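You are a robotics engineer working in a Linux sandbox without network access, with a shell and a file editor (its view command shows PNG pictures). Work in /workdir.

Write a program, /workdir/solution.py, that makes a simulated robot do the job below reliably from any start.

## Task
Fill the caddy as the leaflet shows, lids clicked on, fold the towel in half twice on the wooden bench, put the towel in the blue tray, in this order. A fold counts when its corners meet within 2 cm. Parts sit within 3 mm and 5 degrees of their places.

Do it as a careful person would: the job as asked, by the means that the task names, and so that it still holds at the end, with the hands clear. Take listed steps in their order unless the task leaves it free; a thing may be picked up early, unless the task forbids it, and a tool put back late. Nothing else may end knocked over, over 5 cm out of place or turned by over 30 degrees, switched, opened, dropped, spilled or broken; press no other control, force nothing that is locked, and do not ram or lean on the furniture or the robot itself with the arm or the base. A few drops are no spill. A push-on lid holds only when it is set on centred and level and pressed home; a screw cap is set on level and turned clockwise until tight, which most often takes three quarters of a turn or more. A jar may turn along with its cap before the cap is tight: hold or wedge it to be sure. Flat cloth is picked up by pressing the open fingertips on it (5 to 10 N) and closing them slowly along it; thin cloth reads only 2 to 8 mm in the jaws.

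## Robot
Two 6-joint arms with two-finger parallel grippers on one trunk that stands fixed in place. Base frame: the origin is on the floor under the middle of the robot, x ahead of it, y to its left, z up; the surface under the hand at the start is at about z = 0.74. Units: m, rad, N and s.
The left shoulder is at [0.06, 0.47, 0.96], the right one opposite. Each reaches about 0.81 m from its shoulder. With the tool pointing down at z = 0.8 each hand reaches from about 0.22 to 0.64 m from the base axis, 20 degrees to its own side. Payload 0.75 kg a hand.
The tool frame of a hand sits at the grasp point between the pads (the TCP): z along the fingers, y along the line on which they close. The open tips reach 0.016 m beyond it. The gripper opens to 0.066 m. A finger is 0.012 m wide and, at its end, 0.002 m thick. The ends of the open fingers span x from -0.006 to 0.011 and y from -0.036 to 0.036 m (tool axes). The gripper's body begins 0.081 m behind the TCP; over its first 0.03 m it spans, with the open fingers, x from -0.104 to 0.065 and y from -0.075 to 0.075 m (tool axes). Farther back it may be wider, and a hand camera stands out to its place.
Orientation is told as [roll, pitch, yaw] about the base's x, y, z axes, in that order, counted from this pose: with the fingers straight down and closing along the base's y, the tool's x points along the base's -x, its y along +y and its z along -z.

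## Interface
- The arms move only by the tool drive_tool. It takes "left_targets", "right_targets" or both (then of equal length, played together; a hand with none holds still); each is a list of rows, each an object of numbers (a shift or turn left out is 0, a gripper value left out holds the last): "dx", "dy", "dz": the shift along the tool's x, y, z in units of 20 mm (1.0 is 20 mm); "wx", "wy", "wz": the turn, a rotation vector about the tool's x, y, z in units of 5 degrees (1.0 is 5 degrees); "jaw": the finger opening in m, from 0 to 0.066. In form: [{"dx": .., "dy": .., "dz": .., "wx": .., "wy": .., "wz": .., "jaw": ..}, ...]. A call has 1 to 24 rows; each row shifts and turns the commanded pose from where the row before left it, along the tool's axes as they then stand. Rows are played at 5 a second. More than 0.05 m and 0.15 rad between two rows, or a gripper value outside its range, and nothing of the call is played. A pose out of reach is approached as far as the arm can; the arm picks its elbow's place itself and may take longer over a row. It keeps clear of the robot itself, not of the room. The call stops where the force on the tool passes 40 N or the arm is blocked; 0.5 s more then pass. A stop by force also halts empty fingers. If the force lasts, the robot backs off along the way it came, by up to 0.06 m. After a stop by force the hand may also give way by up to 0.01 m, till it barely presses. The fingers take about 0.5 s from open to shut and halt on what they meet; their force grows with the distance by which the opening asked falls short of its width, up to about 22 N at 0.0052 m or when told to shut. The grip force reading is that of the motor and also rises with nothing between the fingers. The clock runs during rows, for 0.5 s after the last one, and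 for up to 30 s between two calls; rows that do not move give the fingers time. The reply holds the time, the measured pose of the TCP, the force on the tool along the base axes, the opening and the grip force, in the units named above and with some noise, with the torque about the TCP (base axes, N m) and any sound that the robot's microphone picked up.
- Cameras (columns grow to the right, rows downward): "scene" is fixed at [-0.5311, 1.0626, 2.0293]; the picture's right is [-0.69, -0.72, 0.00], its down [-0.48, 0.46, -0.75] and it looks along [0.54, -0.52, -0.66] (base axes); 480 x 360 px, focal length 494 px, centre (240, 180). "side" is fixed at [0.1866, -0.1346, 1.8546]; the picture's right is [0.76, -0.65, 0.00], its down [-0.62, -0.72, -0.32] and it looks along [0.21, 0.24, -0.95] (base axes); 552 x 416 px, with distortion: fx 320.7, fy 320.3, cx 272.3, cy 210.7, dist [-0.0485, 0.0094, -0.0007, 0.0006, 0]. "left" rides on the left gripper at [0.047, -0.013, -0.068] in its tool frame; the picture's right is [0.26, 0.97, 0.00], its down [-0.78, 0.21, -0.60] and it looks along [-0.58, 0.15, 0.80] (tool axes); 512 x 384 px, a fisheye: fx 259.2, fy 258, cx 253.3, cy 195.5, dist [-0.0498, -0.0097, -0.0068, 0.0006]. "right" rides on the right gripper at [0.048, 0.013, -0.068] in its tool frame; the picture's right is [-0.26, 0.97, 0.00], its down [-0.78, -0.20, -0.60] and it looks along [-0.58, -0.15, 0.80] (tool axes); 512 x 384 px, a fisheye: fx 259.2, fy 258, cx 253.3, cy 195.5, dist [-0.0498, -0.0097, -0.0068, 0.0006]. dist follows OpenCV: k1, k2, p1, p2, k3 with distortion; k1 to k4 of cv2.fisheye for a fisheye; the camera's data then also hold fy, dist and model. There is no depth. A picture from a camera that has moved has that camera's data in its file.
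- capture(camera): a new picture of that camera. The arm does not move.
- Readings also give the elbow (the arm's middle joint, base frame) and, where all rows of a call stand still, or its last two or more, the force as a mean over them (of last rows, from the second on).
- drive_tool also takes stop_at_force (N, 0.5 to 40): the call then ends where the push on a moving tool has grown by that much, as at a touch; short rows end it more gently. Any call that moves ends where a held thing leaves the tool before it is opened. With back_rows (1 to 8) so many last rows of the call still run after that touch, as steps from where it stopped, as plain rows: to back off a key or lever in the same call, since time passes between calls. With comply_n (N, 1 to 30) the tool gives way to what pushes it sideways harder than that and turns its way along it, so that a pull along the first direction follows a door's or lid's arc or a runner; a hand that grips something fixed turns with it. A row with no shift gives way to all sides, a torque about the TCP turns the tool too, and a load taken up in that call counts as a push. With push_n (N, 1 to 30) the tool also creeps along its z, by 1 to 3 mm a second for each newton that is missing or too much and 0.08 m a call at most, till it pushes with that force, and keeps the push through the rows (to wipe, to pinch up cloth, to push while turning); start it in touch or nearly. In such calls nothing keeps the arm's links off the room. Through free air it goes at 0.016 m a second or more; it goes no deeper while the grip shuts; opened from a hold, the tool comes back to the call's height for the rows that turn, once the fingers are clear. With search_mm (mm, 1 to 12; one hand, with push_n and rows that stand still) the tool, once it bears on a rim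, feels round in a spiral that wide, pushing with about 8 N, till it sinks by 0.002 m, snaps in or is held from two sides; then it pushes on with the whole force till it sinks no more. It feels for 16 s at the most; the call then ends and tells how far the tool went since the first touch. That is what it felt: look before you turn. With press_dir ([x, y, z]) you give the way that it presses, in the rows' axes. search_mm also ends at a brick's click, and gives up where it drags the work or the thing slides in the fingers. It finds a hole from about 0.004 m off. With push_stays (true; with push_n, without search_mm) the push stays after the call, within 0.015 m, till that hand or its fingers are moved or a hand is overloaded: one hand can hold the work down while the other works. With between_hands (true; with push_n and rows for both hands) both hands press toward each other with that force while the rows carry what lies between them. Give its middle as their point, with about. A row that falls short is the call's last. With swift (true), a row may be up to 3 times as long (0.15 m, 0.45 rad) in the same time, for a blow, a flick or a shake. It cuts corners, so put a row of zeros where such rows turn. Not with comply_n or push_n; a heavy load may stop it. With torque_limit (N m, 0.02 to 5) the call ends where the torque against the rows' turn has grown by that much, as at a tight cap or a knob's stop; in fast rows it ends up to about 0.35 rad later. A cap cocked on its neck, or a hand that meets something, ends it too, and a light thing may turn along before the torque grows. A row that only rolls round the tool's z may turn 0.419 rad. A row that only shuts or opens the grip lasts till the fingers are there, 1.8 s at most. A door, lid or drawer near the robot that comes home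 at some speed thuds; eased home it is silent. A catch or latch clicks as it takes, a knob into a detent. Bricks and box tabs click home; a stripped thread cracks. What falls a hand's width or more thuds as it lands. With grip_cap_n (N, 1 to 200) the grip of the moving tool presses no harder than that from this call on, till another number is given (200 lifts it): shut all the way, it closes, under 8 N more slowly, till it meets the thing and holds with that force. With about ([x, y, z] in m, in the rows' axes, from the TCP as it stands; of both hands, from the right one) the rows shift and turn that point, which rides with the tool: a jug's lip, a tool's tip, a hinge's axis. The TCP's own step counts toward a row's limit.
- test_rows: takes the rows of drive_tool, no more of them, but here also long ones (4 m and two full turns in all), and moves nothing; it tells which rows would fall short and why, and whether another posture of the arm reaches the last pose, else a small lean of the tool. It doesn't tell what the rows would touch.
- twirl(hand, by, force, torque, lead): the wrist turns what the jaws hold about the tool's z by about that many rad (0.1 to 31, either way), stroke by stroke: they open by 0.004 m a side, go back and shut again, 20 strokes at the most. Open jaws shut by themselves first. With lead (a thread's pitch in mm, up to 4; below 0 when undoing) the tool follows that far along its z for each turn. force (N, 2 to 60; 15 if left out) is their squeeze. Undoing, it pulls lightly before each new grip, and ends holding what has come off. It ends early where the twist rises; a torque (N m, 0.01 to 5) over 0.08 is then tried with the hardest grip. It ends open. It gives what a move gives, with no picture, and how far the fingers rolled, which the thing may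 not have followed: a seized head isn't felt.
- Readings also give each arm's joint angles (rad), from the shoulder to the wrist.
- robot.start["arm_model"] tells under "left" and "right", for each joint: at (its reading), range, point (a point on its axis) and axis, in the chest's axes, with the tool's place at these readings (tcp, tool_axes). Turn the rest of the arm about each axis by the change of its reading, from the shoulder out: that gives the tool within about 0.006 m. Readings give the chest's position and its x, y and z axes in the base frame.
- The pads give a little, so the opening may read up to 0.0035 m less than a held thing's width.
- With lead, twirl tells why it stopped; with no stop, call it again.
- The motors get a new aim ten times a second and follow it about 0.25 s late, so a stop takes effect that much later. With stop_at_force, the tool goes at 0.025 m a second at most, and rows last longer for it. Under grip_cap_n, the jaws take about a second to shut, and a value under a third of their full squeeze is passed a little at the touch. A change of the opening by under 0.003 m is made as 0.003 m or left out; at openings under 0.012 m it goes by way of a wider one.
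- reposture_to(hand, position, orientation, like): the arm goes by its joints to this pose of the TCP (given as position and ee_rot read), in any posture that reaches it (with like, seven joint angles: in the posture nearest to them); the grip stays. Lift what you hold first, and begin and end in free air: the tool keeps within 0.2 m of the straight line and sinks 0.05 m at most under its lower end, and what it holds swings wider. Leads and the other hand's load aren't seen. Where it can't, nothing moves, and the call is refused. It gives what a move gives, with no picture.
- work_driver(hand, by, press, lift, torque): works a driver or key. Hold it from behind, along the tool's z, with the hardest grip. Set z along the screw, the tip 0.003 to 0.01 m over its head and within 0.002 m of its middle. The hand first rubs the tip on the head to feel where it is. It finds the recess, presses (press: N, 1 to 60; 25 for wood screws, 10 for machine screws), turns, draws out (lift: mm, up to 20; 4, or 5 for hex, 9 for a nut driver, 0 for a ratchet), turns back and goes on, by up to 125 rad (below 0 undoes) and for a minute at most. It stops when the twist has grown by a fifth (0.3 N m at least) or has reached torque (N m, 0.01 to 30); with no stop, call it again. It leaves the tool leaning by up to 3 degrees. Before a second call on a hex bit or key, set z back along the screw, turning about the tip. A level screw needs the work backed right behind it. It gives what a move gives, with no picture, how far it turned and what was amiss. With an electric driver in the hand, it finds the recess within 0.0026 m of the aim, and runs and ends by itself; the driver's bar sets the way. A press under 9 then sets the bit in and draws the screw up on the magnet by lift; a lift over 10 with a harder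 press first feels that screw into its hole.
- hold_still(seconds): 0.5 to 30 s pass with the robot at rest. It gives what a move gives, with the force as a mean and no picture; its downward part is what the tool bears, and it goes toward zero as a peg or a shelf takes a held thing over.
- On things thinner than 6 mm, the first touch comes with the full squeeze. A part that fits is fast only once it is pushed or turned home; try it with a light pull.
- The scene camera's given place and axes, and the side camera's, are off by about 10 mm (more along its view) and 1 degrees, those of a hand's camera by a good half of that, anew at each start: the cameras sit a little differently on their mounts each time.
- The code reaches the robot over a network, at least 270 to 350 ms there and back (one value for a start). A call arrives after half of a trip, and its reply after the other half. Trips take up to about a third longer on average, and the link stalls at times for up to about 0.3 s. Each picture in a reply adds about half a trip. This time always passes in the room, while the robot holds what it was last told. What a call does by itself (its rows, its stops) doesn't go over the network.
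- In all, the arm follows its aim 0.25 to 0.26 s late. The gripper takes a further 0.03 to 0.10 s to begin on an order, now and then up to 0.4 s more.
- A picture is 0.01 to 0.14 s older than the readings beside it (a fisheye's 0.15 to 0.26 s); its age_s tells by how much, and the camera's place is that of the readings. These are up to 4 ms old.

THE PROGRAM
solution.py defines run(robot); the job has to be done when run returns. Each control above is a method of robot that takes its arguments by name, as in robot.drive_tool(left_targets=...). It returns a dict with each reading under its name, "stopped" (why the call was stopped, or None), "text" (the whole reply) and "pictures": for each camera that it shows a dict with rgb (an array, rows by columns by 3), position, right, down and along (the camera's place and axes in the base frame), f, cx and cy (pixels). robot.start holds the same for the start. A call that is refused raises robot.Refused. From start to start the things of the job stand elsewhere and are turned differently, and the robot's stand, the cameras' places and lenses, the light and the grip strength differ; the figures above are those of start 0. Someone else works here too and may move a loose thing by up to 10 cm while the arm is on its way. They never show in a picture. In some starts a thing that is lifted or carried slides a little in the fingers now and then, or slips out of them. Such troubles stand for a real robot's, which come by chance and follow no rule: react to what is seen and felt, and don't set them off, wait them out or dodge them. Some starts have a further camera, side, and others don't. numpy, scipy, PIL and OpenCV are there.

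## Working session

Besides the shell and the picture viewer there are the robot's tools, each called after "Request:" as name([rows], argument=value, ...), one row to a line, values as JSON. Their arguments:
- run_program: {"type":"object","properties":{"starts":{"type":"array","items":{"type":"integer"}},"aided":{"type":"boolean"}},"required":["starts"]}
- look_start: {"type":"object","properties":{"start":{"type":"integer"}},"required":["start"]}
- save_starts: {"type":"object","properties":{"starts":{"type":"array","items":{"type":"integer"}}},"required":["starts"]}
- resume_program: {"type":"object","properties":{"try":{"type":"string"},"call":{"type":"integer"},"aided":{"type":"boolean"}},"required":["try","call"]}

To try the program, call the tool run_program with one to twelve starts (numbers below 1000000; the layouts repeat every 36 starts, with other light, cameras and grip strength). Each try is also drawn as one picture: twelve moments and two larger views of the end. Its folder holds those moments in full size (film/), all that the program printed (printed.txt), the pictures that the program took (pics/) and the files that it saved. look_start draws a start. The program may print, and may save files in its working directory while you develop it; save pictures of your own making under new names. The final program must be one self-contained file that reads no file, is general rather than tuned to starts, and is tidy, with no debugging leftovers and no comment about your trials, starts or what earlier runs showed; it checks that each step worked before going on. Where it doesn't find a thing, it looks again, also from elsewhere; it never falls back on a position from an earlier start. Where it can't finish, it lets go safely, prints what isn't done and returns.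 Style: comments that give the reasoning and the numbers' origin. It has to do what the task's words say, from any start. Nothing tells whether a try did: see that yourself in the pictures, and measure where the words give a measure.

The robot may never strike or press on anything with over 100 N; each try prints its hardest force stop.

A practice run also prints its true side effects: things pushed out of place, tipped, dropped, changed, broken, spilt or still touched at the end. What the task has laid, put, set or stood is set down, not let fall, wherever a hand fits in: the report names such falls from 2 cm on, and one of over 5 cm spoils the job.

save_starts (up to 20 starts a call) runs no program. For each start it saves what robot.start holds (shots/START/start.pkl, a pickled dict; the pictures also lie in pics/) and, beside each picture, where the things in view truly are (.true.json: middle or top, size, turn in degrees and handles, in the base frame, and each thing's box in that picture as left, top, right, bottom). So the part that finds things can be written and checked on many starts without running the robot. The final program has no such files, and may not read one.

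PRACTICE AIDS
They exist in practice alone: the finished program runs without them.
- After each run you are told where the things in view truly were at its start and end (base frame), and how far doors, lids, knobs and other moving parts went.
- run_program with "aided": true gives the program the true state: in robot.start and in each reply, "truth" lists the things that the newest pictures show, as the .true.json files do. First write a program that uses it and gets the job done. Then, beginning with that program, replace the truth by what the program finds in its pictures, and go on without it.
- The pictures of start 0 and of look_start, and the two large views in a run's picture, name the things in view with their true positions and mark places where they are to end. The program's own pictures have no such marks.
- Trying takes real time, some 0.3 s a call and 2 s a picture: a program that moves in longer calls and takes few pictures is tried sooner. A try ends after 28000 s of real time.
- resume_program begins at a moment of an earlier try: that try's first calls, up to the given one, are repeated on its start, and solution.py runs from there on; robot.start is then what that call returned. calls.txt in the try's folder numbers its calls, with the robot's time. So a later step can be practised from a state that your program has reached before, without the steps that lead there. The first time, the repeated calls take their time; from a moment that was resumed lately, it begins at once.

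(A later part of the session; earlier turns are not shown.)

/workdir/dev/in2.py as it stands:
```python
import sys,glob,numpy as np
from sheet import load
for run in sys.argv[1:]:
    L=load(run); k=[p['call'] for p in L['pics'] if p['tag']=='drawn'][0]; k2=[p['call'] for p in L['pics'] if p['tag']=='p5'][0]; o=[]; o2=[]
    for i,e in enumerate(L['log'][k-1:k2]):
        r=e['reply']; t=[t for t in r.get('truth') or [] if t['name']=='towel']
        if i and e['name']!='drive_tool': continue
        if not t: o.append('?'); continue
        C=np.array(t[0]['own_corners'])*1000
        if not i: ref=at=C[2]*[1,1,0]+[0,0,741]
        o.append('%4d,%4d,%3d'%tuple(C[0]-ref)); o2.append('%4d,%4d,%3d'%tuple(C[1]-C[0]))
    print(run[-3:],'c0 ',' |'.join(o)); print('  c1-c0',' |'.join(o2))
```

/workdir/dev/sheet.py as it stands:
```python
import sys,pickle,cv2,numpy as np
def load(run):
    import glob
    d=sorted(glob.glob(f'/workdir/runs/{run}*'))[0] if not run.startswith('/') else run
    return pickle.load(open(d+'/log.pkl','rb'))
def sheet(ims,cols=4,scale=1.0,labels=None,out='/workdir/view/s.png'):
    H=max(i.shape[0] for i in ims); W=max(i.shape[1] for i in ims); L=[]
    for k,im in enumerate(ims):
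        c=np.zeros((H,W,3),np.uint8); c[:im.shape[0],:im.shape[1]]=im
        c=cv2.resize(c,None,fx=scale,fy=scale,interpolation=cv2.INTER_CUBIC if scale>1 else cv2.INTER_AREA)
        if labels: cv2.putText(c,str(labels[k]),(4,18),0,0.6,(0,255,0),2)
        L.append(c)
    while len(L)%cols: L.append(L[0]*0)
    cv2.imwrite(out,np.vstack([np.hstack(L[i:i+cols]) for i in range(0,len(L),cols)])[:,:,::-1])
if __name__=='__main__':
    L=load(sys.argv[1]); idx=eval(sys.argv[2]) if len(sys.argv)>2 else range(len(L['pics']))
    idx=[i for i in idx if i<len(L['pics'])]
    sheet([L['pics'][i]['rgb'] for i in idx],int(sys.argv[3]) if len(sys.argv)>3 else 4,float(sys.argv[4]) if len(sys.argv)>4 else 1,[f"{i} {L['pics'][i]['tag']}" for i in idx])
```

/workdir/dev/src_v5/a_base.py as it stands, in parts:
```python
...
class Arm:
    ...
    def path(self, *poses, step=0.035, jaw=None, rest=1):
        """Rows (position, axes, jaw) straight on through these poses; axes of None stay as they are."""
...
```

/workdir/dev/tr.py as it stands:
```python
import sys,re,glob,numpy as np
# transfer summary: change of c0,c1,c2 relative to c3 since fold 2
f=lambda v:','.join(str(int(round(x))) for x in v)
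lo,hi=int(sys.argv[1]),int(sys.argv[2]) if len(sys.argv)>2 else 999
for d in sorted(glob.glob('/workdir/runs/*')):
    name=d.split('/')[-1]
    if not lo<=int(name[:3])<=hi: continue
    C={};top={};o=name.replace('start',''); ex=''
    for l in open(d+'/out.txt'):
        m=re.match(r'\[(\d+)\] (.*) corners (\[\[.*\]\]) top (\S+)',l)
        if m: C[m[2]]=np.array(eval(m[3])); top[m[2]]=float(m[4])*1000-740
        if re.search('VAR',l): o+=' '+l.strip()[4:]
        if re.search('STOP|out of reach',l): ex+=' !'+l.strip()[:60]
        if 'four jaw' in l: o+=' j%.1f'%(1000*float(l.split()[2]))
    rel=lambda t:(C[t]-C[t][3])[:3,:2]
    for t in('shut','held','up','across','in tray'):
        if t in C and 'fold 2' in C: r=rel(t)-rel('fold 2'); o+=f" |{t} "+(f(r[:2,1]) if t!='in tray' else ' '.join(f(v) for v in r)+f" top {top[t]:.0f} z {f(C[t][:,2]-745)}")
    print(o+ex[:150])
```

```bash
cd /workdir; python dev/pk.py 076 v | sed -E 's/array//g; s/\. ?/ /g' | cut -c1-260; python dev/tr.py 76; grep -c "pinched .0.0]" runs/076*/out.txt | tr '\n' ' '; cd dev; python in2.py ../runs/076_* | cut -c1-200
```

```text
235 1 f1 12,6 7,5 st 438,98 0,0 0,0 0,0 0,0 len  |p4 64,-53 |p5 36,-24 |fold 2 7,1 7,-2 6,4 S=12 top 44 |in tray 7,2 8,-1 6,1 S=12 top 48 j3 3
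     static [6 0 ] bearing 2 1 | (([ 3 , -3 ]), ([ 9 , -2 ])) [0 1 ] | (([ 3 , -2 ]), ([ 5 , -4 ])) [-4 1 ] | outer [-1 -0 ] True
236 0 f1 10,5 1,6 st 466,95 0,0 -2,0 -1,0 -1,0 len  |p4 64,-88 |p5 37,-42 |fold 2 6,-1 6,-2 -1,7 S=12 top 31 |in tray 4,-8 3,-8 -1,6 S=16 top 59 j3 0
     static [-1 3 ] bearing 0 0 | (([-1 , -0 ]), ([ 12 , -34 ])) [ 0 12 ] | (([-2 , 1 ]), ([ 7 , -20 ])) [-7 26 ] | outer [4 0 ] True
237 1 f1 13,6 1,6 st 464,96 0,0 0,1 0,0 0,0 len  |p4 50,-52 |p5 22,-18 |fold 2 1,0 1,3 1,8 S=11 top 28 |in tray 6,-13 5,-9 -1,0 S=18 top 47 j6 1
     static [-3 4 ] bearing -0 5 | (([-3 , -1 ]), ([-1 , 1 ])) [ 0 -0 ] | (([-2 , -1 ]), ([-5 , 1 ])) [4 2 ] | outer [0 0 ] True
238 0 f1 12,5 3,5 st 513,40 0,0 0,0 0,0 -2,0 len  |p4 68,-96 |p5 43,-46 |fold 2 6,4 6,4 3,5 S=9 top 37 |in tray 5,6 5,6 2,5 S=10 top 48 j2 2
     static [11 -4 ] bearing -0 5 | (([10 , -8 ]), ([ 17 , -43 ])) [ 0 15 ] | (([11 , -8 ]), ([ 15 , -26 ])) [-14 30 ] | outer [ 1 -2 ] True
239 1 f1 14,18 -2,6 st 457,92 0,0 -1,0 -1,0 0,0 len  |p4 52,-64 |p5 26,-22 |fold 2 -2,16 -1,3 -3,14 S=16 top 43 |in tray -10,7 -4,-1 -6,0 S=29 top 50 j1 5
     static [1 7 ] bearing 0 5 | (([2 , 7 ]), ([ 2 , -8 ])) [0 3 ] | (([2 , 5 ]), ([-1 , -1 ])) [1 4 ] | outer [ 0 -1 ] True
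240 0 f1 13,7 1,7 st 461,90 -1,0 -1,0 -1,0 -1,0 len  |p4 46,-36 |p5 16,-8 |fold 2 0,6 -1,6 0,7 S=9 top 28 |in tray -1,-6 -2,-5 1,0 S=7 top 49 j3 0
     static [-2 6 ] bearing -1 0 | (([-3 , -0 ]), ([-5 , 16 ])) [ 0 -6 ] | (([ 1 , -2 ]), ([-10 , 9 ])) [ 9 -9 ] | outer [-1 -1 ] True
241 1 f1 12,5 3,6 st 459,89 0,0 0,0 0,0 0,0 len  |p4 61,-64 |p5 34,-22 |fold 2 1,6 -2,8 3,6 S=9 top 44 |in tray -2,8 -4,10 1,6 S=11 top 48 j2 6
     static [7 3 ] bearing 0 0 | (([ 7 , -2 ]), ([ 11 , -13 ])) [0 4 ] | (([ 8 , -1 ]), ([ 7 , -1 ])) [-6 2 ] | outer [-1 0 ] True
242 0 f1 37,0 2,7 st 466,79 -2,-1 -2,-1 -2,-1 -2,-1 len  |p4 54,-52 |p5 30,-20 |fold 2 -4,5 0,13 2,6 S=15 top 41 |in tray 0,2 3,9 2,6 S=12 top 44 ![22] STOPPED stopped in row 10 (right hand): the held thing  j3 5
     static [6 1 ] bearing -5 2 | (([ 8 , -0 ]), ([9 , 9 ])) [ 0 -3 ] | (([7 , 0 ]), ([4 , 5 ])) [-3 -9 ] | outer [-2 2 ] True
243 1 f1 17,7 1,8 st 456,44 -1,0 -1,0 -1,0 -1,0 len  |p4 55,-63 |p5 27,-26 |fold 2 3,5 -1,6 1,7 S=8 top 30 |in tray -3,3 -6,4 -1,8 S=9 top 57 j3 3
     static [1 2 ] bearing -0 5 | (([ 2 , -4 ]), ([ 5 , -12 ])) [0 4 ] | (([ 2 , -4 ]), ([-0 , -8 ])) [ 0 11 ] | outer [ 1 -1 ] True
244 0 f1 14,6 1,7 st 510,40 -1,0 -1,0 -1,0 -1,0 len  |p4 52,-47 |p5 24,-14 |fold 2 4,0 2,3 1,7 S=8 top 33 |in tray 9,-11 5,-7 1,0 S=18 top 50 j4 0
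     static [0 3 ] bearing -1 6 | (([ 0 , -1 ]), ([2 , 8 ])) [ 0 -3 ] | (([ 1 , -3 ]), ([-4 , 5 ])) [ 4 -4 ] | outer [ 1 -1 ] True
245 1 f1 13,7 0,7 st 514,39 0,-1 0,-1 0,-1 0,-1 len  |p4 58,-67 |p5 32,-28 |fold 2 0,6 1,7 -1,8 S=9 top 28 |in tray 0,-10 -3,-3 -3,0 S=13 top 60 j2 3
     static [-0 5 ] bearing -1 6 | (([-2 , 2 ]), ([ 7 , -13 ])) [0 4 ] | (([-2 , 1 ]), ([ 3 , -8 ])) [-3 10 ] | outer [-0 -1 ] True
246 0 f1 12,5 -1,6 st 462,92 -1,0 -1,0 -1,0 -1,0 len  |p4 48,-40 |p5 16,-11 |fold 2 -3,6 -1,0 -1,5 S=9 top 34 |in tray 1,-9 -2,-7 -2,0 S=13 top 52 j2 8
     static [2 2 ] bearing -1 0 | (([ 4 , -2 ]), ([-1 , 13 ])) [ 0 -5 ] | (([ 6 , -3 ]), ([-8 , 8 ])) [ 7 -8 ] | outer [-1 -2 ] True
076_235 1 j3.3 |across -1,-1 |in tray 0,1 1,1 0,-3 top 48 z 10,7,3,1
076_236 0 j3.0 |across -6,-6 |in tray -2,-7 -3,-6 0,-1 top 59 z 7,4,2,1
076_237 1 j6.1 |across -13,-12 |in tray 5,-13 4,-12 -2,-8 top 47 z 9,8,20,10
076_238 0 j2.2 |across 2,3 |in tray -1,2 -1,2 -1,0 top 48 z 7,5,3,1
076_239 1 j1.5 |across -7,-4 |in tray -8,-9 -3,-4 -3,-14 top 50 z 35,23,25,9
076_240 0 j3.0 |across -12,-11 |in tray -1,-12 -1,-11 1,-7 top 49 z 12,12,13,9
076_241 1 j2.6 |across 2,2 |in tray -3,2 -2,2 -2,0 top 48 z 6,5,2,1
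076_242 0 j3.5 |across -4,-5 |in tray 4,-3 3,-4 0,0 top 44 z 11,8,2,1 ![22] STOPPED stopped in row 10 (right hand): the held thing 
076_243 1 j3.3 |across -4,-3 |in tray -6,-2 -5,-2 -2,1 top 57 z 7,6,1,1
076_244 0 j4.0 |across -10,-10 |in tray 5,-11 3,-10 0,-7 top 50 z 9,9,21,13
076_245 1 j2.3 |across -16,-10 |in tray 0,-16 -4,-10 -2,-8 top 60 z 10,13,13,1
076_246 0 j2.8 |across -16,-7 |in tray 4,-15 -1,-7 -1,-5 top 52 z 10,10,13,1
runs/076_start235/out.txt:0 runs/076_start236/out.txt:0 runs/076_start237/out.txt:0 runs/076_start238/out.txt:0 runs/076_start239/out.txt:0 runs/076_start240/out.txt:0 runs/076_start241/out.txt:0 runs/076_start242/out.txt:0 runs/076_start243/out.txt:0 runs/076_start244/out.txt:0 runs/076_start245/out.txt:0 runs/076_start246/out.txt:0 235 c0   -55,-377,  5 | -49,-385,  5 |   9,-375, 13 |  52,-325, 22 |  89,-223,  4 |  99,-175,  1 | 106,-132,  4 |  87, -87,  7 |  61, -54,  7 |  33, -24,  5
  c1-c0   10,   4,  0 |   6,   9,  0 |   4,   6, -6 |  -6,  -1, -6 |   3,  -1, -3 |   0,  -3, -1 |  -2,  -3, -2 |  -1,  -3, -3 |   0,  -3, -3 |   0,  -3, -2
236 c0  -170,-343,  7 |-148,-382,  9 | -62,-404, 20 |  28,-356, 21 |  61,-301,  7 |  79,-234,  0 |  83,-199,  1 |  80,-148,  2 |  64, -91,  2 |  36, -45,  2
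  c1-c0    7,   0, -2 |   7,   7, -4 |   6,  10, -9 |  -6,  10, -6 |   0,  13, -7 |  -2,   7,  0 |  -1,   4, -1 |  -2,   2, -2 |  -2,   1, -2 |   0,   0, -2
237 c0   -66,-377,  5 | -55,-371,  5 | -21,-357,  9 |  16,-320, 15 |  51,-246,  1 |  57,-201,  2 |  70,-159,  3 |  68, -99,  4 |  48, -57,  7 |  21, -23,  5
  c1-c0   14,   6,  0 |  12,   9,  0 |  -1,   3, -4 |  -5,   2, -2 |   1,   1, -1 |   1,   0, -2 |   0,  -2, -2 |   0,  -1, -3 |   1,   3, -6 |   0,   2, -2
238 c0   -95,-369,  5 | -83,-388,  5 | -38,-392, 17 |  38,-334,  9 |  53,-320, 22 |  82,-231,  1 |  87,-192,  1 |  86,-145,  2 |  66, -99,  2 |  41, -49,  2
  c1-c0    5,   8,  0 |   1,   9,  0 |   0,   7, -5 |  -2,  -1, -2 |  -1,  -1, -2 |   0,  -3, -1 |   0,  -2, -1 |  -1,   1, -2 |  -1,   1, -2 |   0,   0, -2
239 c0   -55,-394,  7 | -45,-390,  5 |  -4,-360,  6 |  33,-311, 12 |  73,-239,  2 |  86,-196,  0 |  84,-156,  0 |  73,-110,  0 |  56, -64,  0 |  28, -22,  0
  c1-c0    5,  19, -2 |   8,  26,  0 |  -4,  13, -1 | -14,  -6, -3 |  -6,  -6, -2 |  -8, -11,  0 |  -9, -11,  0 |  -7, -13,  0 |  -4, -13,  0 |  -1, -14,  2
240 c0   -90,-371,  5 | -83,-384,  7 |  -7,-371, 14 |  37,-315, 22 |  76,-232,  9 |  80,-183,  0 |  89,-117,  2 |  70, -75,  2 |  46, -39,  2 |  16, -11,  7
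  c1-c0   11,   7,  0 |   6,  10, -2 |   9,  19, -8 |  -1,   0, -2 |  -8,  15, -8 |  -4,   5,  0 |  -3,   2, -1 |  -2,   1, -2 |  -1,   0, -1 |  -2,   0, -2
241 c0   -95,-370,  5 | -84,-382,  5 | -24,-387, 16 |  43,-321, 13 |  83,-257,  4 |  92,-207,  0 |  97,-161,  1 |  83,-111,  1 |  61, -70,  1 |  34, -26,  1
  c1-c0    5,   8,  0 |   1,   8,  0 |  -1,   5, -3 |  -1,  -1, -4 |  -4,   6, -3 |  -2,  10,  0 |  -2,   6,  0 |  -3,   5, -1 |  -2,   3, -1 |  -3,   3, -1
242 c0  -120,-390,  5 |-110,-408, 16 | -48,-408, 48 |  49,-309, 33 |  62,-280, 33 |  67,-186,  4 |  74,-143,  3 |  68, -98,  3 |  49, -60,  4 |  25, -29,  5
  c1-c0    8,   9,  0 |  11,   5, -8 |   3,  11,-15 |   1,  -2, -6 |   3,  -1, -2 |  12,   4, -2 |  10,   5, -1 |   9,   7, -2 |   6,   9, -1 |   5,   9, -4
243 c0  -103,-354,  5 | -92,-367,  6 | -38,-364,  6 |  11,-332, 15 |  55,-258,  0 |  77,-207,  0 |  86,-159,  2 |  76,-110,  3 |  55, -69,  2 |  27, -31,  4
  c1-c0    5,   8,  0 |  -1,  10, -1 |   2,  -5,  0 |  17,   3, -2 |  12,   8,  0 |   0,   2,  0 |  -2,   2, -2 |  -3,   1, -2 |  -3,   2, -2 |  -3,   1, -2
244 c0   -91,-377,  5 | -84,-388,  6 | -15,-388, 18 |  33,-327, 20 |  74,-240,  5 |  90,-183,  0 |  91,-136,  1 |  74, -92,  2 |  52, -53,  2 |  23, -19,  4
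  c1-c0    7,   8,  0 |   4,   9, -1 |  20,  21, -9 |   5,   8, -5 |   1,  12, -4 |   1,   5,  1 |   1,   5, -1 |  -1,   5, -1 |  -1,   4, -1 |  -2,   3,  0
245 c0   -94,-374,  5 | -84,-387,  5 | -19,-393, 12 |  23,-328, 10 |  73,-262,  4 |  81,-220,  2 |  88,-163,  2 |  78,-119,  3 |  57, -73,  3 |  31, -34,  2
  c1-c0    5,   7,  0 |   2,   5,  0 |   4,   1,  0 |   1,  -2, -4 |   2,   1, -1 |   2,   2, -2 |   2,   1, -2 |   2,   1, -2 |   2,   2, -2 |   1,   1, -2
246 c0   -93,-367,  5 | -79,-394,  6 |  -9,-381, 13 |  34,-317, 16 |  72,-233,  3 |  83,-184,  1 |  89,-123,  0 |  72, -79,  3 |  47, -40,  2 |  15, -11,  6
  c1-c0    6,   9,  0 |  -1,  11, -1 |   7,  11, -5 |  -2,  -3, -4 |  -4,  -7, -3 |  -2,  -8, -1 |  -2,  -7,  0 |   0,  -7,  0 |   1,  -7,  0 |   2,  -6,  0
```

```bash
cd /workdir/dev; cat > ac.py <<'E'
import sys,re,glob,numpy as np
from sheet import load
for d in sorted(glob.glob('/workdir/runs/*')):
    if not int(sys.argv[1])<=int(d.split('/')[-1][:3])<=int(sys.argv[2]): continue
    C={}
    for l in open(d+'/out.txt'):
        m=re.match(r'\[(\d+)\] (.*) corners (\[\[.*\]\]) top (\S+)',l)
        if m: C[m[2]]=(np.array(eval(m[3])),int(m[1]),float(m[4]))
    if 'across' not in C or 'in tray' not in C: continue
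    L=load(d); tr=[t for e in L['log'] for t in e['reply'].get('truth') or [] if t['name']=='blue tray' and 'centre' in t][-1]['centre']
    tr=np.array(tr)*1000; c,k,_=C['across']; p=np.array(L['log'][k-2]['reply']['right_position'])*1000; e=C['in tray'][0]; b=C['fold 2'][0]
    print(d[-12:-9],d[-3:],'hand',(p-tr)[:2].round(),'corner-hand',(c.mean(0)-p)[:2].round(),'wall gap',(tr[1]+103-c[:,1]).round(),'z',c[:,2]-745,'| end gap',(tr[1]+103-e[:,1]).round(),'z',e[:,2]-745,'x %.0f'%(e[:,0].mean()-tr[0]),'top %.0f'%(C['in tray'][2]*1000-745))
E
python ac.py 75 76; python - <<'E'
from sheet import load
L=load('076_start239'); last=None
for i,e in enumerate(L['log']):
    for t in e['reply'].get('truth') or []:
        if 'leaflet' in t['name'] and (t['centre'],t['yaw'])!=last: last=(t['centre'],t['yaw']); print(i,e['name'],e['reply'].get('t'),last,e['reply'].get('left_position'),e['reply'].get('right_position'))
E
```

```text
075 223 hand [ -38. -102.] corner-hand [ 54. 204.] wall gap [4. 2. 1. 0.] z [23 26 25 22] | end gap [4. 2. 1. 0.] z [22 24 23 20] x 15 top 37
075 224 hand [ -28. -111.] corner-hand [ 35. 212.] wall gap [4. 3. 1. 0.] z [26 24 26 22] | end gap [4. 3. 1. 0.] z [23 21 24 20] x 8 top 53
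075 225 hand [ -33. -116.] corner-hand [ 46. 210.] wall gap [ 3. 32.  0.  0.] z [14 15 20 15] | end gap [ 4. 33.  0.  0.] z [12 15 18 13] x 14 top 55
075 226 hand [ -27. -117.] corner-hand [ 72. 212.] wall gap [ 5.  5.  8. 15.] z [7 5 2 1] | end gap [ 6.  6.  9. 16.] z [7 5 2 1] x 44 top 47
075 227 hand [ -31. -111.] corner-hand [ 59. 211.] wall gap [5. 0. 0. 8.] z [13 16 10  1] | end gap [5. 0. 0. 9.] z [11 13  7  1] x 26 top 47
075 228 hand [ -25. -114.] corner-hand [ 26. 216.] wall gap [4. 1. 0. 0.] z [23 33 32 25] | end gap [4. 1. 1. 0.] z [20 31 29 22] x 1 top 52
075 229 hand [ -33. -123.] corner-hand [ 93. 212.] wall gap [26. 29.  0.  1.] z [ 2  1 11  1] | end gap [29. 32.  0.  4.] z [2 1 2 1] x 61 top 47
075 230 hand [ -24. -117.] corner-hand [ 56. 210.] wall gap [12. 15.  5.  9.] z [7 5 3 1] | end gap [11. 14.  4.  8.] z [7 5 3 1] x 32 top 49
075 231 hand [ -26. -119.] corner-hand [ 50. 208.] wall gap [17. 20.  5. 15.] z [6 5 2 1] | end gap [13. 16.  1. 11.] z [6 5 2 1] x 25 top 54
075 232 hand [ -29. -114.] corner-hand [ 72. 212.] wall gap [ 1.  0.  4. 14.] z [9 8 2 1] | end gap [ 3.  2.  6. 16.] z [9 8 2 1] x 42 top 46
075 233 hand [ -35. -115.] corner-hand [ 72. 211.] wall gap [ 0. 13.  6. 11.] z [18  6  2  1] | end gap [ 0. 13.  6. 11.] z [16  6  2  1] x 38 top 42
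075 234 hand [ -22. -114.] corner-hand [ 56. 190.] wall gap [45. 30. 13. 19.] z [13  5  2  1] | end gap [47. 33. 15. 21.] z [13  5  2  1] x 34 top 56
076 235 hand [ -31. -127.] corner-hand [ 59. 226.] wall gap [3. 6. 3. 3.] z [11  9  3  1] | end gap [0. 3. 1. 2.] z [10  7  3  1] x 27 top 43
076 236 hand [ -19. -117.] corner-hand [ 69. 204.] wall gap [21. 22.  8. 14.] z [7 4 2 1] | end gap [27. 27. 13. 19.] z [7 4 2 1] x 52 top 54
076 237 hand [ -30. -126.] corner-hand [ 65. 224.] wall gap [13.  9.  0.  0.] z [ 9  9 21 12] | end gap [13.  9.  0.  0.] z [ 9  8 20 10] x 34 top 42
076 238 hand [ -24. -125.] corner-hand [ 81. 220.] wall gap [ 7.  6.  7. 13.] z [7 5 3 1] | end gap [ 7.  7.  8. 13.] z [7 5 3 1] x 59 top 43
076 239 hand [ -27. -112.] corner-hand [ 29. 217.] wall gap [-9.  1.  0.  0.] z [37 26 28 13] | end gap [-7.  1.  0.  0.] z [35 23 25  9] x 3 top 45
076 240 hand [ -26. -117.] corner-hand [ 45. 217.] wall gap [6. 5. 0. 0.] z [13 13 15 11] | end gap [6. 5. 0. 0.] z [12 12 13  9] x 20 top 44
076 241 hand [ -29. -121.] corner-hand [ 76. 215.] wall gap [ 7.  5.  9. 15.] z [6 5 2 1] | end gap [ 6.  4.  8. 14.] z [6 5 2 1] x 49 top 43
076 242 hand [ -30. -108.] corner-hand [ 71. 206.] wall gap [7. 0. 3. 8.] z [14 10  2  1] | end gap [ 8.  1.  4. 10.] z [11  8  2  1] x 40 top 39
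076 243 hand [  -8. -116.] corner-hand [ 64. 214.] wall gap [7. 5. 0. 8.] z [8 7 7 1] | end gap [5. 4. 0. 8.] z [7 6 1 1] x 56 top 52
076 244 hand [ -29. -116.] corner-hand [ 58. 215.] wall gap [10.  7.  0.  0.] z [ 9 10 22 14] | end gap [11.  7.  0.  0.] z [ 9  9 21 13] x 29 top 45
076 245 hand [ -30. -122.] corner-hand [ 44. 221.] wall gap [11.  4.  0.  1.] z [10 13 14  1] | end gap [10.  3.  0.  0.] z [10 13 13  1] x 16 top 55
076 246 hand [ -28. -117.] corner-hand [ 49. 215.] wall gap [10.  7.  0.  0.] z [11 11 14  1] | end gap [9. 7. 0. 0.] z [10 10 13  1] x 21 top 47
6 drive_tool 11.8 ([0.76, 0.036, 0.873], -79.0) [0.47, 0.2797, 1.0222] [0.4717, -0.2794, 1.0274]
21 drive_tool 42.8 ([0.756, 0.036, 0.873], -78.0) [0.4855, 0.2597, 0.7577] [0.462, -0.1348, 0.7577]
22 drive_tool 44.7 ([0.755, 0.037, 0.873], -78.0) [0.4857, 0.26, 0.7743] [0.4633, -0.1341, 0.7743]
23 drive_tool 47.9 ([0.669, 0.074, 0.88], -68.0) [0.4855, 0.2626, 0.9166] [0.4656, -0.1329, 0.9195]
24 drive_tool 51.0 ([0.671, 0.069, 0.887], -68.0) [0.5256, 0.2469, 0.9283] [0.5254, -0.1438, 0.9264]
25 drive_tool 57.1 ([0.653, 0.07, 0.873], -64.0) [0.3219, 0.246, 0.7729] [0.3234, -0.1539, 0.7761]
28 drive_tool 63.4 ([0.647, 0.064, 0.873], -62.0) [0.3166, 0.0736, 0.7608] [0.3288, -0.2979, 0.8679]
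```

View /workdir/runs/076_start239/film.png

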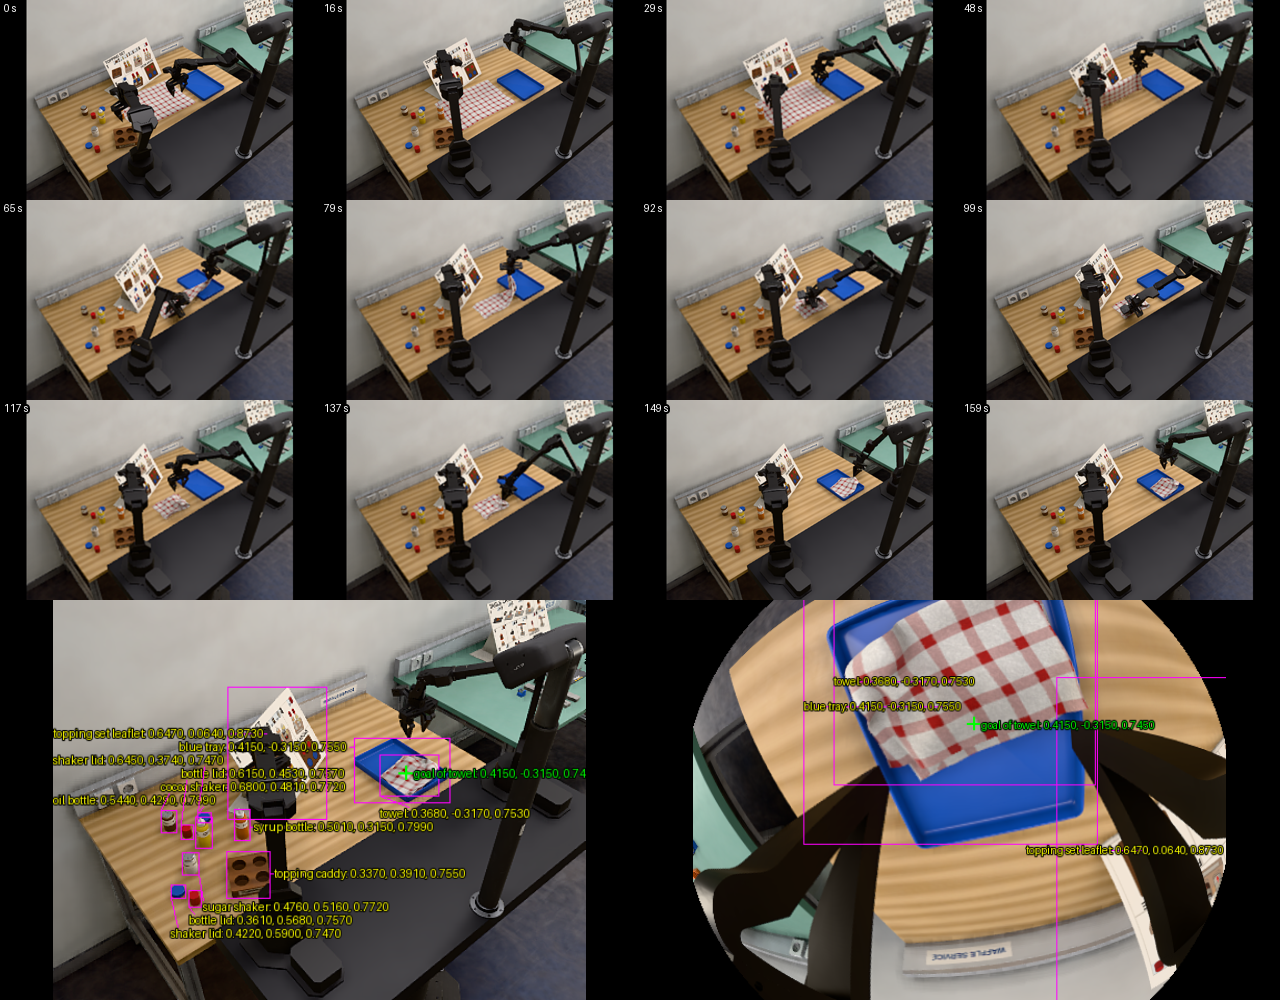

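```bash
cd /workdir/dev; cat > lf.py <<'E'
import sys,re,glob,os,numpy as np,pickle
for d in sorted(glob.glob('/workdir/runs/*')):
    if int(d.split('/')[-1][:3])<int(sys.argv[1]) or not os.path.exists(d+'/log.pkl'): continue
    L=pickle.load(open(d+'/log.pkl','rb')); T=[t for r in [L['start']]+[e['reply'] for e in L['log']] for t in r.get('truth') or [] if 'leaflet' in t['name']]
    W=[t for r in [L['start']]+[e['reply'] for e in L['log']] for t in r.get('truth') or [] if t['name']=='towel']
    if not T: continue
    s=int(d.split('start')[-1]); m=np.linalg.norm(np.array(T[-1]['centre'])-T[0]['centre'])
    if m>0.002 or len(sys.argv)>2 and s%36==int(sys.argv[2]): print(d[-12:],s%36,T[0]['centre'],T[0]['yaw'],T[-1]['centre'],T[-1]['yaw'],'%.0f'%(m*1000),W[0]['own_corners'][1:3],{k:v for k,v in T[0].items() if k in('size','tilt')})
E
python lf.py 30 23; python - <<'E'
from sheet import load,sheet
L=load('076_start239'); print([(i,p['tag'],p['cam']) for i,p in enumerate(L['pics'])][:14])
E
python sheet.py 076_start239 "range(9)" 3 0.9
```

```text
/034_start27 27 [0.709, -0.003, 0.873] -90.0 [0.71, -0.005, 0.873] -90.0 2 [[0.601, -0.223, 0.741], [0.617, 0.237, 0.747]] {'size': [0.42, 0.193, 0.265], 'tilt': 0}
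/036_start27 27 [0.709, -0.003, 0.873] -90.0 [0.711, -0.006, 0.873] -90.0 4 [[0.601, -0.223, 0.741], [0.617, 0.237, 0.747]] {'size': [0.42, 0.193, 0.265], 'tilt': 0}
/040_start59 23 [0.76, 0.036, 0.873] -79.0 [0.674, 0.069, 0.873] -68.0 92 [[0.622, -0.179, 0.741], [0.642, 0.281, 0.741]] {'size': [0.42, 0.193, 0.265], 'tilt': 0}
/046_start95 23 [0.76, 0.036, 0.873] -79.0 [0.659, 0.066, 0.873] -65.0 105 [[0.622, -0.179, 0.741], [0.642, 0.281, 0.741]] {'size': [0.42, 0.193, 0.265], 'tilt': 0}
053_start131 23 [0.76, 0.036, 0.873] -79.0 [0.657, 0.068, 0.873] -64.0 108 [[0.622, -0.179, 0.741], [0.642, 0.281, 0.741]] {'size': [0.42, 0.193, 0.265], 'tilt': 0}
064_start167 23 [0.76, 0.036, 0.873] -79.0 [0.647, 0.07, 0.873] -63.0 118 [[0.622, -0.179, 0.741], [0.642, 0.281, 0.741]] {'size': [0.42, 0.193, 0.265], 'tilt': 0}
073_start203 23 [0.76, 0.036, 0.873] -79.0 [0.67, 0.077, 0.873] -69.0 99 [[0.622, -0.179, 0.741], [0.642, 0.281, 0.741]] {'size': [0.42, 0.193, 0.265], 'tilt': 0}
076_start239 23 [0.76, 0.036, 0.873] -79.0 [0.647, 0.064, 0.873] -62.0 116 [[0.622, -0.179, 0.741], [0.642, 0.281, 0.741]] {'size': [0.42, 0.193, 0.265], 'tilt': 0}
[(0, 'cal', 'left'), (1, 'cal', 'right'), (2, 'cal', 'left'), (3, 'cal', 'right'), (4, 'cal', 'left'), (5, 'cal', 'right'), (6, 'start', 'scene'), (7, 'high', 'left'), (8, 'high', 'right'), (9, 'low', 'left'), (10, 'low', 'right'), (11, 'fold 1', 'scene'), (12, 'static', 'left'), (13, 'drawn', 'scene')]
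```

View /workdir/view/s.png

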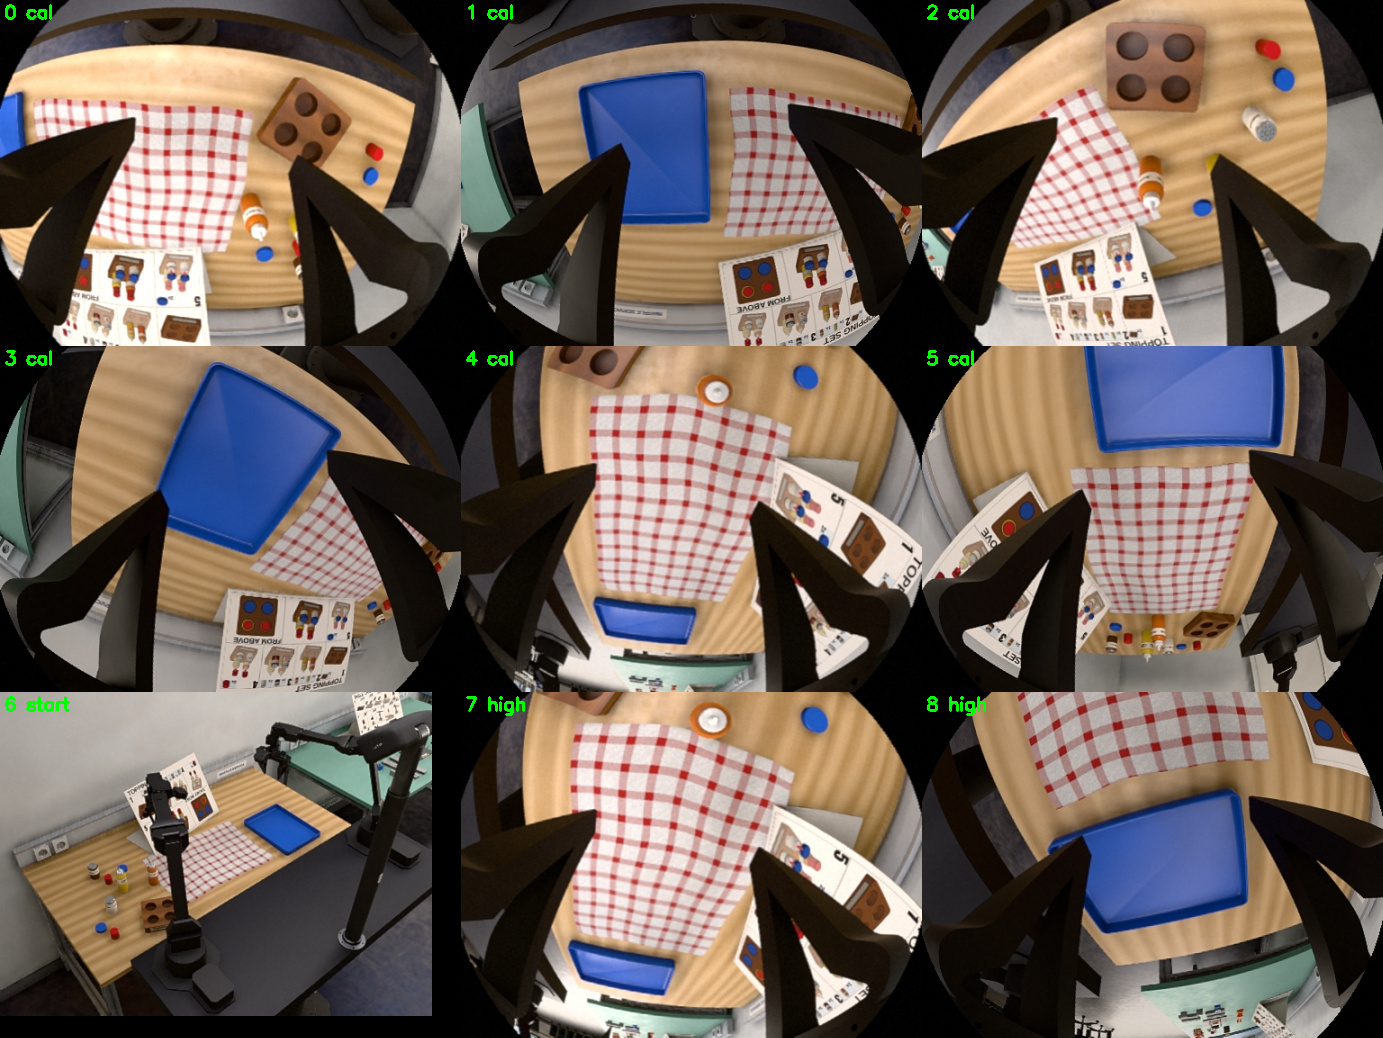

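```bash
cd /workdir/dev; python ac.py 64 66 | cut -c1-170 | head -36; cd ..; cat src/i_run.py; cat src/b_calib.py | tail -45
```

```text
064 163 hand [ -17. -132.] corner-hand [ 44. 227.] wall gap [12. 16.  0.  1.] z [ 8  4 13  1] | end gap [ 1.  5. -1. -1.] z [13  4 18  1] x 26 top 43
064 164 hand [ -16. -122.] corner-hand [ 70. 213.] wall gap [13.  9.  7. 19.] z [7 6 2 1] | end gap [17. 13. 10. 22.] z [7 6 2 1] x 55 top 48
064 165 hand [ -15. -127.] corner-hand [ 45. 225.] wall gap [12.  9.  0.  0.] z [11 10 17  5] | end gap [12.  9.  0.  0.] z [10  9 15  1] x 30 top 47
064 166 hand [ -10. -123.] corner-hand [ 73. 203.] wall gap [18. 24. 21. 28.] z [4 1 3 1] | end gap [20. 26. 23. 29.] z [4 1 3 1] x 64 top 53
064 167 hand [ -16. -118.] corner-hand [ 50. 209.] wall gap [18. 22.  0.  7.] z [ 7  5 15  1] | end gap [20. 24.  0.  9.] z [ 6  5 13  1] x 35 top 51
064 168 hand [ -22. -114.] corner-hand [ 54. 209.] wall gap [12.  2.  6. 13.] z [7 7 3 1] | end gap [11.  2.  6. 13.] z [7 7 3 1] x 33 top 43
064 169 hand [ -24. -115.] corner-hand [ 57. 212.] wall gap [14. 13.  0.  0.] z [ 9  7 17  9] | end gap [15. 14.  0.  0.] z [ 9  7 15  5] x 34 top 43
064 170 hand [ -20. -125.] corner-hand [ 43. 216.] wall gap [20. 17.  3.  7.] z [7 5 3 1] | end gap [29. 26. 12. 16.] z [7 5 3 1] x 25 top 54
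064 171 hand [  -3. -110.] corner-hand [ 66. 212.] wall gap [0. 1. 0. 5.] z [17 15 12  1] | end gap [0. 0. 0. 8.] z [7 5 3 1] x 64 top 35
064 172 hand [ -20. -121.] corner-hand [ 56. 221.] wall gap [0. 1. 2. 9.] z [9 8 3 1] | end gap [0. 0. 1. 8.] z [8 7 3 1] x 36 top 44
064 173 hand [ -17. -127.] corner-hand [ 71. 217.] wall gap [12. 11. 11. 19.] z [7 5 2 1] | end gap [ 9.  8.  8. 17.] z [6 5 2 1] x 55 top 46
064 174 hand [ -18. -115.] corner-hand [ 58. 207.] wall gap [ 5. 10. 11. 17.] z [7 6 2 1] | end gap [ 5.  9. 11. 17.] z [7 6 2 1] x 40 top 48
065 176 hand [ -14. -108.] corner-hand [ 82. 204.] wall gap [31. -1.  0.  0.] z [ 1 30 20 10] | end gap [33.  0.  0.  0.] z [ 1 27 15  4] x 67 top 46
065 177 hand [ -13. -121.] corner-hand [ 77. 216.] wall gap [ 5.  5.  6. 15.] z [8 6 2 1] | end gap [ 5.  5.  7. 16.] z [8 6 2 1] x 64 top 44
065 180 hand [ -14. -116.] corner-hand [ 61. 216.] wall gap [ 0.  0.  2. 10.] z [7 6 2 1] | end gap [1. 0. 1. 9.] z [7 6 2 1] x 48 top 36
065 181 hand [ -12. -122.] corner-hand [ 26. 224.] wall gap [3. 1. 0. 0.] z [21 24 23 13] | end gap [3. 1. 0. 0.] z [20 22 21 11] x 14 top 47
065 184 hand [ -13. -118.] corner-hand [ 39. 217.] wall gap [11.  8.  0.  0.] z [11 10 15  1] | end gap [13. 10.  0.  3.] z [10  9 11  1] x 27 top 52
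065 185 hand [  -9. -120.] corner-hand [ 57. 206.] wall gap [16. 14. 14. 24.] z [5 4 3 1] | end gap [18. 16. 16. 26.] z [5 4 3 1] x 49 top 43
065 186 hand [ -15. -114.] corner-hand [ 59. 212.] wall gap [ 3.  0.  2. 13.] z [15 16  2  1] | end gap [ 3.  0.  4. 15.] z [12 12  2  1] x 43 top 39
066 187 hand [ -14. -117.] corner-hand [ 61. 207.] wall gap [11.  9. 10. 20.] z [7 6 2 1] | end gap [12. 10. 11. 21.] z [7 6 2 1] x 48 top 46
066 189 hand [ -18. -112.] corner-hand [ 52. 209.] wall gap [10. 15.  0.  0.] z [ 3  2 26 20] | end gap [11. 16.  0.  0.] z [ 2  1 24 18] x 34 top 47
066 190 hand [ -22. -116.] corner-hand [ 54. 215.] wall gap [16.  0.  0.  0.] z [ 5 18 14  6] | end gap [15.  0.  0.  0.] z [ 4 17 12  3] x 32 top 46
066 192 hand [ -10. -111.] corner-hand [ 57. 206.] wall gap [ 2.  8.  8. 15.] z [7 7 3 1] | end gap [ 4. 10. 11. 17.] z [7 7 3 1] x 46 top 44
066 193 hand [ -16. -113.] corner-hand [ 56. 214.] wall gap [4. 2. 0. 1.] z [13 12 12  1] | end gap [8. 5. 1. 6.] z [7 5 3 1] x 40 top 50
066 195 hand [ -14. -123.] corner-hand [ 68. 211.] wall gap [15. 11. 13. 21.] z [10  9  2  1] | end gap [13.  9. 11. 20.] z [10  9  2  1] x 57 top 45
066 196 hand [ -12. -122.] corner-hand [ 51. 220.] wall gap [11.  6.  0.  0.] z [10 10 19  8] | end gap [12.  7.  0.  0.] z [ 8  8 17  5] x 39 top 46
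066 198 hand [ -16. -112.] corner-hand [ 61. 200.] wall gap [27. 16.  6.  9.] z [1 6 2 1] | end gap [21.  9.  0.  3.] z [1 5 2 1] x 46 top 40


# ---------------------------------------------------------------- the job

def let_go(rig, filler):
    """Sets down what the hands hold and takes them up, clear of the work."""
    try:
        if filler.item:
            filler.put_down()
        arms = [arm for arm in rig.arms if arm.jaw < 0.001 and not filler.item]     # shut on the towel
        if arms:
            rig.play({arm: arm.path(holding(arm, at_height(arm.goal[0], BENCH_Z + 0.035), arm.goal[1]), step=0.012)
                      for arm in arms}, free=False)
            release_cloth(rig, arms)
        rig.play({arm: arm.path(holding(arm, at_height(arm.goal[0], max(arm.goal[0][2], 0.95)), arm.goal[1]), step=0.015)
                  for arm in rig.arms})
    except (Trouble, rig.robot.Refused) as trouble:
        print(f'The hands could not be cleared: {trouble}.')


def run(robot):
    rig = Rig(robot)
    filler = Filler(rig)
    undone = ['filling the caddy', 'the first fold', 'the second fold', 'putting the towel in the tray']
    try:
        filler.fill()
        undone.pop(0)
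        ends, tray = first_fold(rig, filler.caddy)
        undone.pop(0)
        packet, corners_meet = second_fold(rig, draw_aside(rig, ends, tray))
        undone.pop(0)
        put_in_tray(rig, packet, tray)
        print('Done: the caddy is filled and the folded towel lies in the tray.' if corners_meet else
              "The caddy is filled and the towel is in the tray, but the second fold's corners were not seen to meet.")
    except (Trouble, robot.Refused) as trouble:
        print(f"Stopped, as {trouble}. Not done: {', '.join(undone)}.")
        let_go(rig, filler)
        return (BENCH_MIDDLE + np.r_[x[:2], 0] * 0.1, per_arm[:, :3] * 3 * DEG, per_arm[:, 3:] * 0.5 * DEG,
                per_view[:, :3] * 0.6 * DEG, per_view[:, 3:] * 0.002)

    def tool_turns(wrists, strays):
        first, second, third = (turns(spins[:, k] * wrists[whose, k, None]) for k in range(3))
        return turns(strays) @ first @ second @ third @ readings

    def residuals(x):
        middle, wrists, twists, strays, shifts = unpack(x)
        axes = tool_turns(wrists, strays)
        eyes = (positions + shifts + np.einsum('nij,nj->ni', axes, mounts))[index]
        gap = ((middle - eyes) * outward).sum(1) + np.abs(outward) @ BENCH_HALF
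        normals = unit(outward * (eyes[:, 2:] - BENCH_Z) + UP * gap[:, None])
        miss = np.einsum('nij,nj,ni->n', (axes @ turns(twists)[whose])[index], rays, normals) / 0.004
        return np.r_[x, miss / (1 + (miss / limit) ** 2) ** 0.45]

    x = np.zeros(size + 6 * len(views))
    for limit in (30, 6, 2):    # pixels; ever less weight for what lies far off
        x = least_squares(residuals, x, method='lm', ftol=1e-3).x
    middle, wrists, twists, strays, _ = unpack(x)
    for arm, wrist, twist in zip(arms, wrists, twists):
        arm.wrist_error, arm.mount = wrist, arm.mount.moved(twist=twist)
        arm.wood = np.median([view.wood for view in views if view.arm is arm], 0)
        arm.goal = arm.position, arm.axes
    for view, axes in zip(views, tool_turns(wrists, strays)):
        view.place(axes)
    calibrate.debug = x[size:].reshape(-1, 6), residuals(x)[len(x):], index, outward, twists  #D
    return middle


# Where the left hand looks from (the right one mirrors it): place, yaw and lean. Between them they show
# the whole working area and two edges of the bench, with each wrist joint turned differently.
LOOKOUTS = [((0.30, 0.22, 1.06), -10, -10), ((0.32, 0.38, 1.02), -40, 0), ((0.47, 0.28, 1.03), -100, 0)]


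def survey(rig, shift=(0, 0, 0)):
    """Looks over the bench with both hands and calibrates them on the way. Returns the views."""
    views = []
    for place, yaw, lean in LOOKOUTS:
        rig.play({arm: arm.path((np.add(place, shift) * [1, arm.side, 1], tool_axes(yaw * DEG * arm.side, lean * DEG)),
                                jaw=OPEN, rest=2) for arm in rig.arms})
        rig.robot.tag='cal'  #D
        views += [rig.look(arm) for arm in rig.arms]
    rig.bench = calibrate(views)
    return views
```

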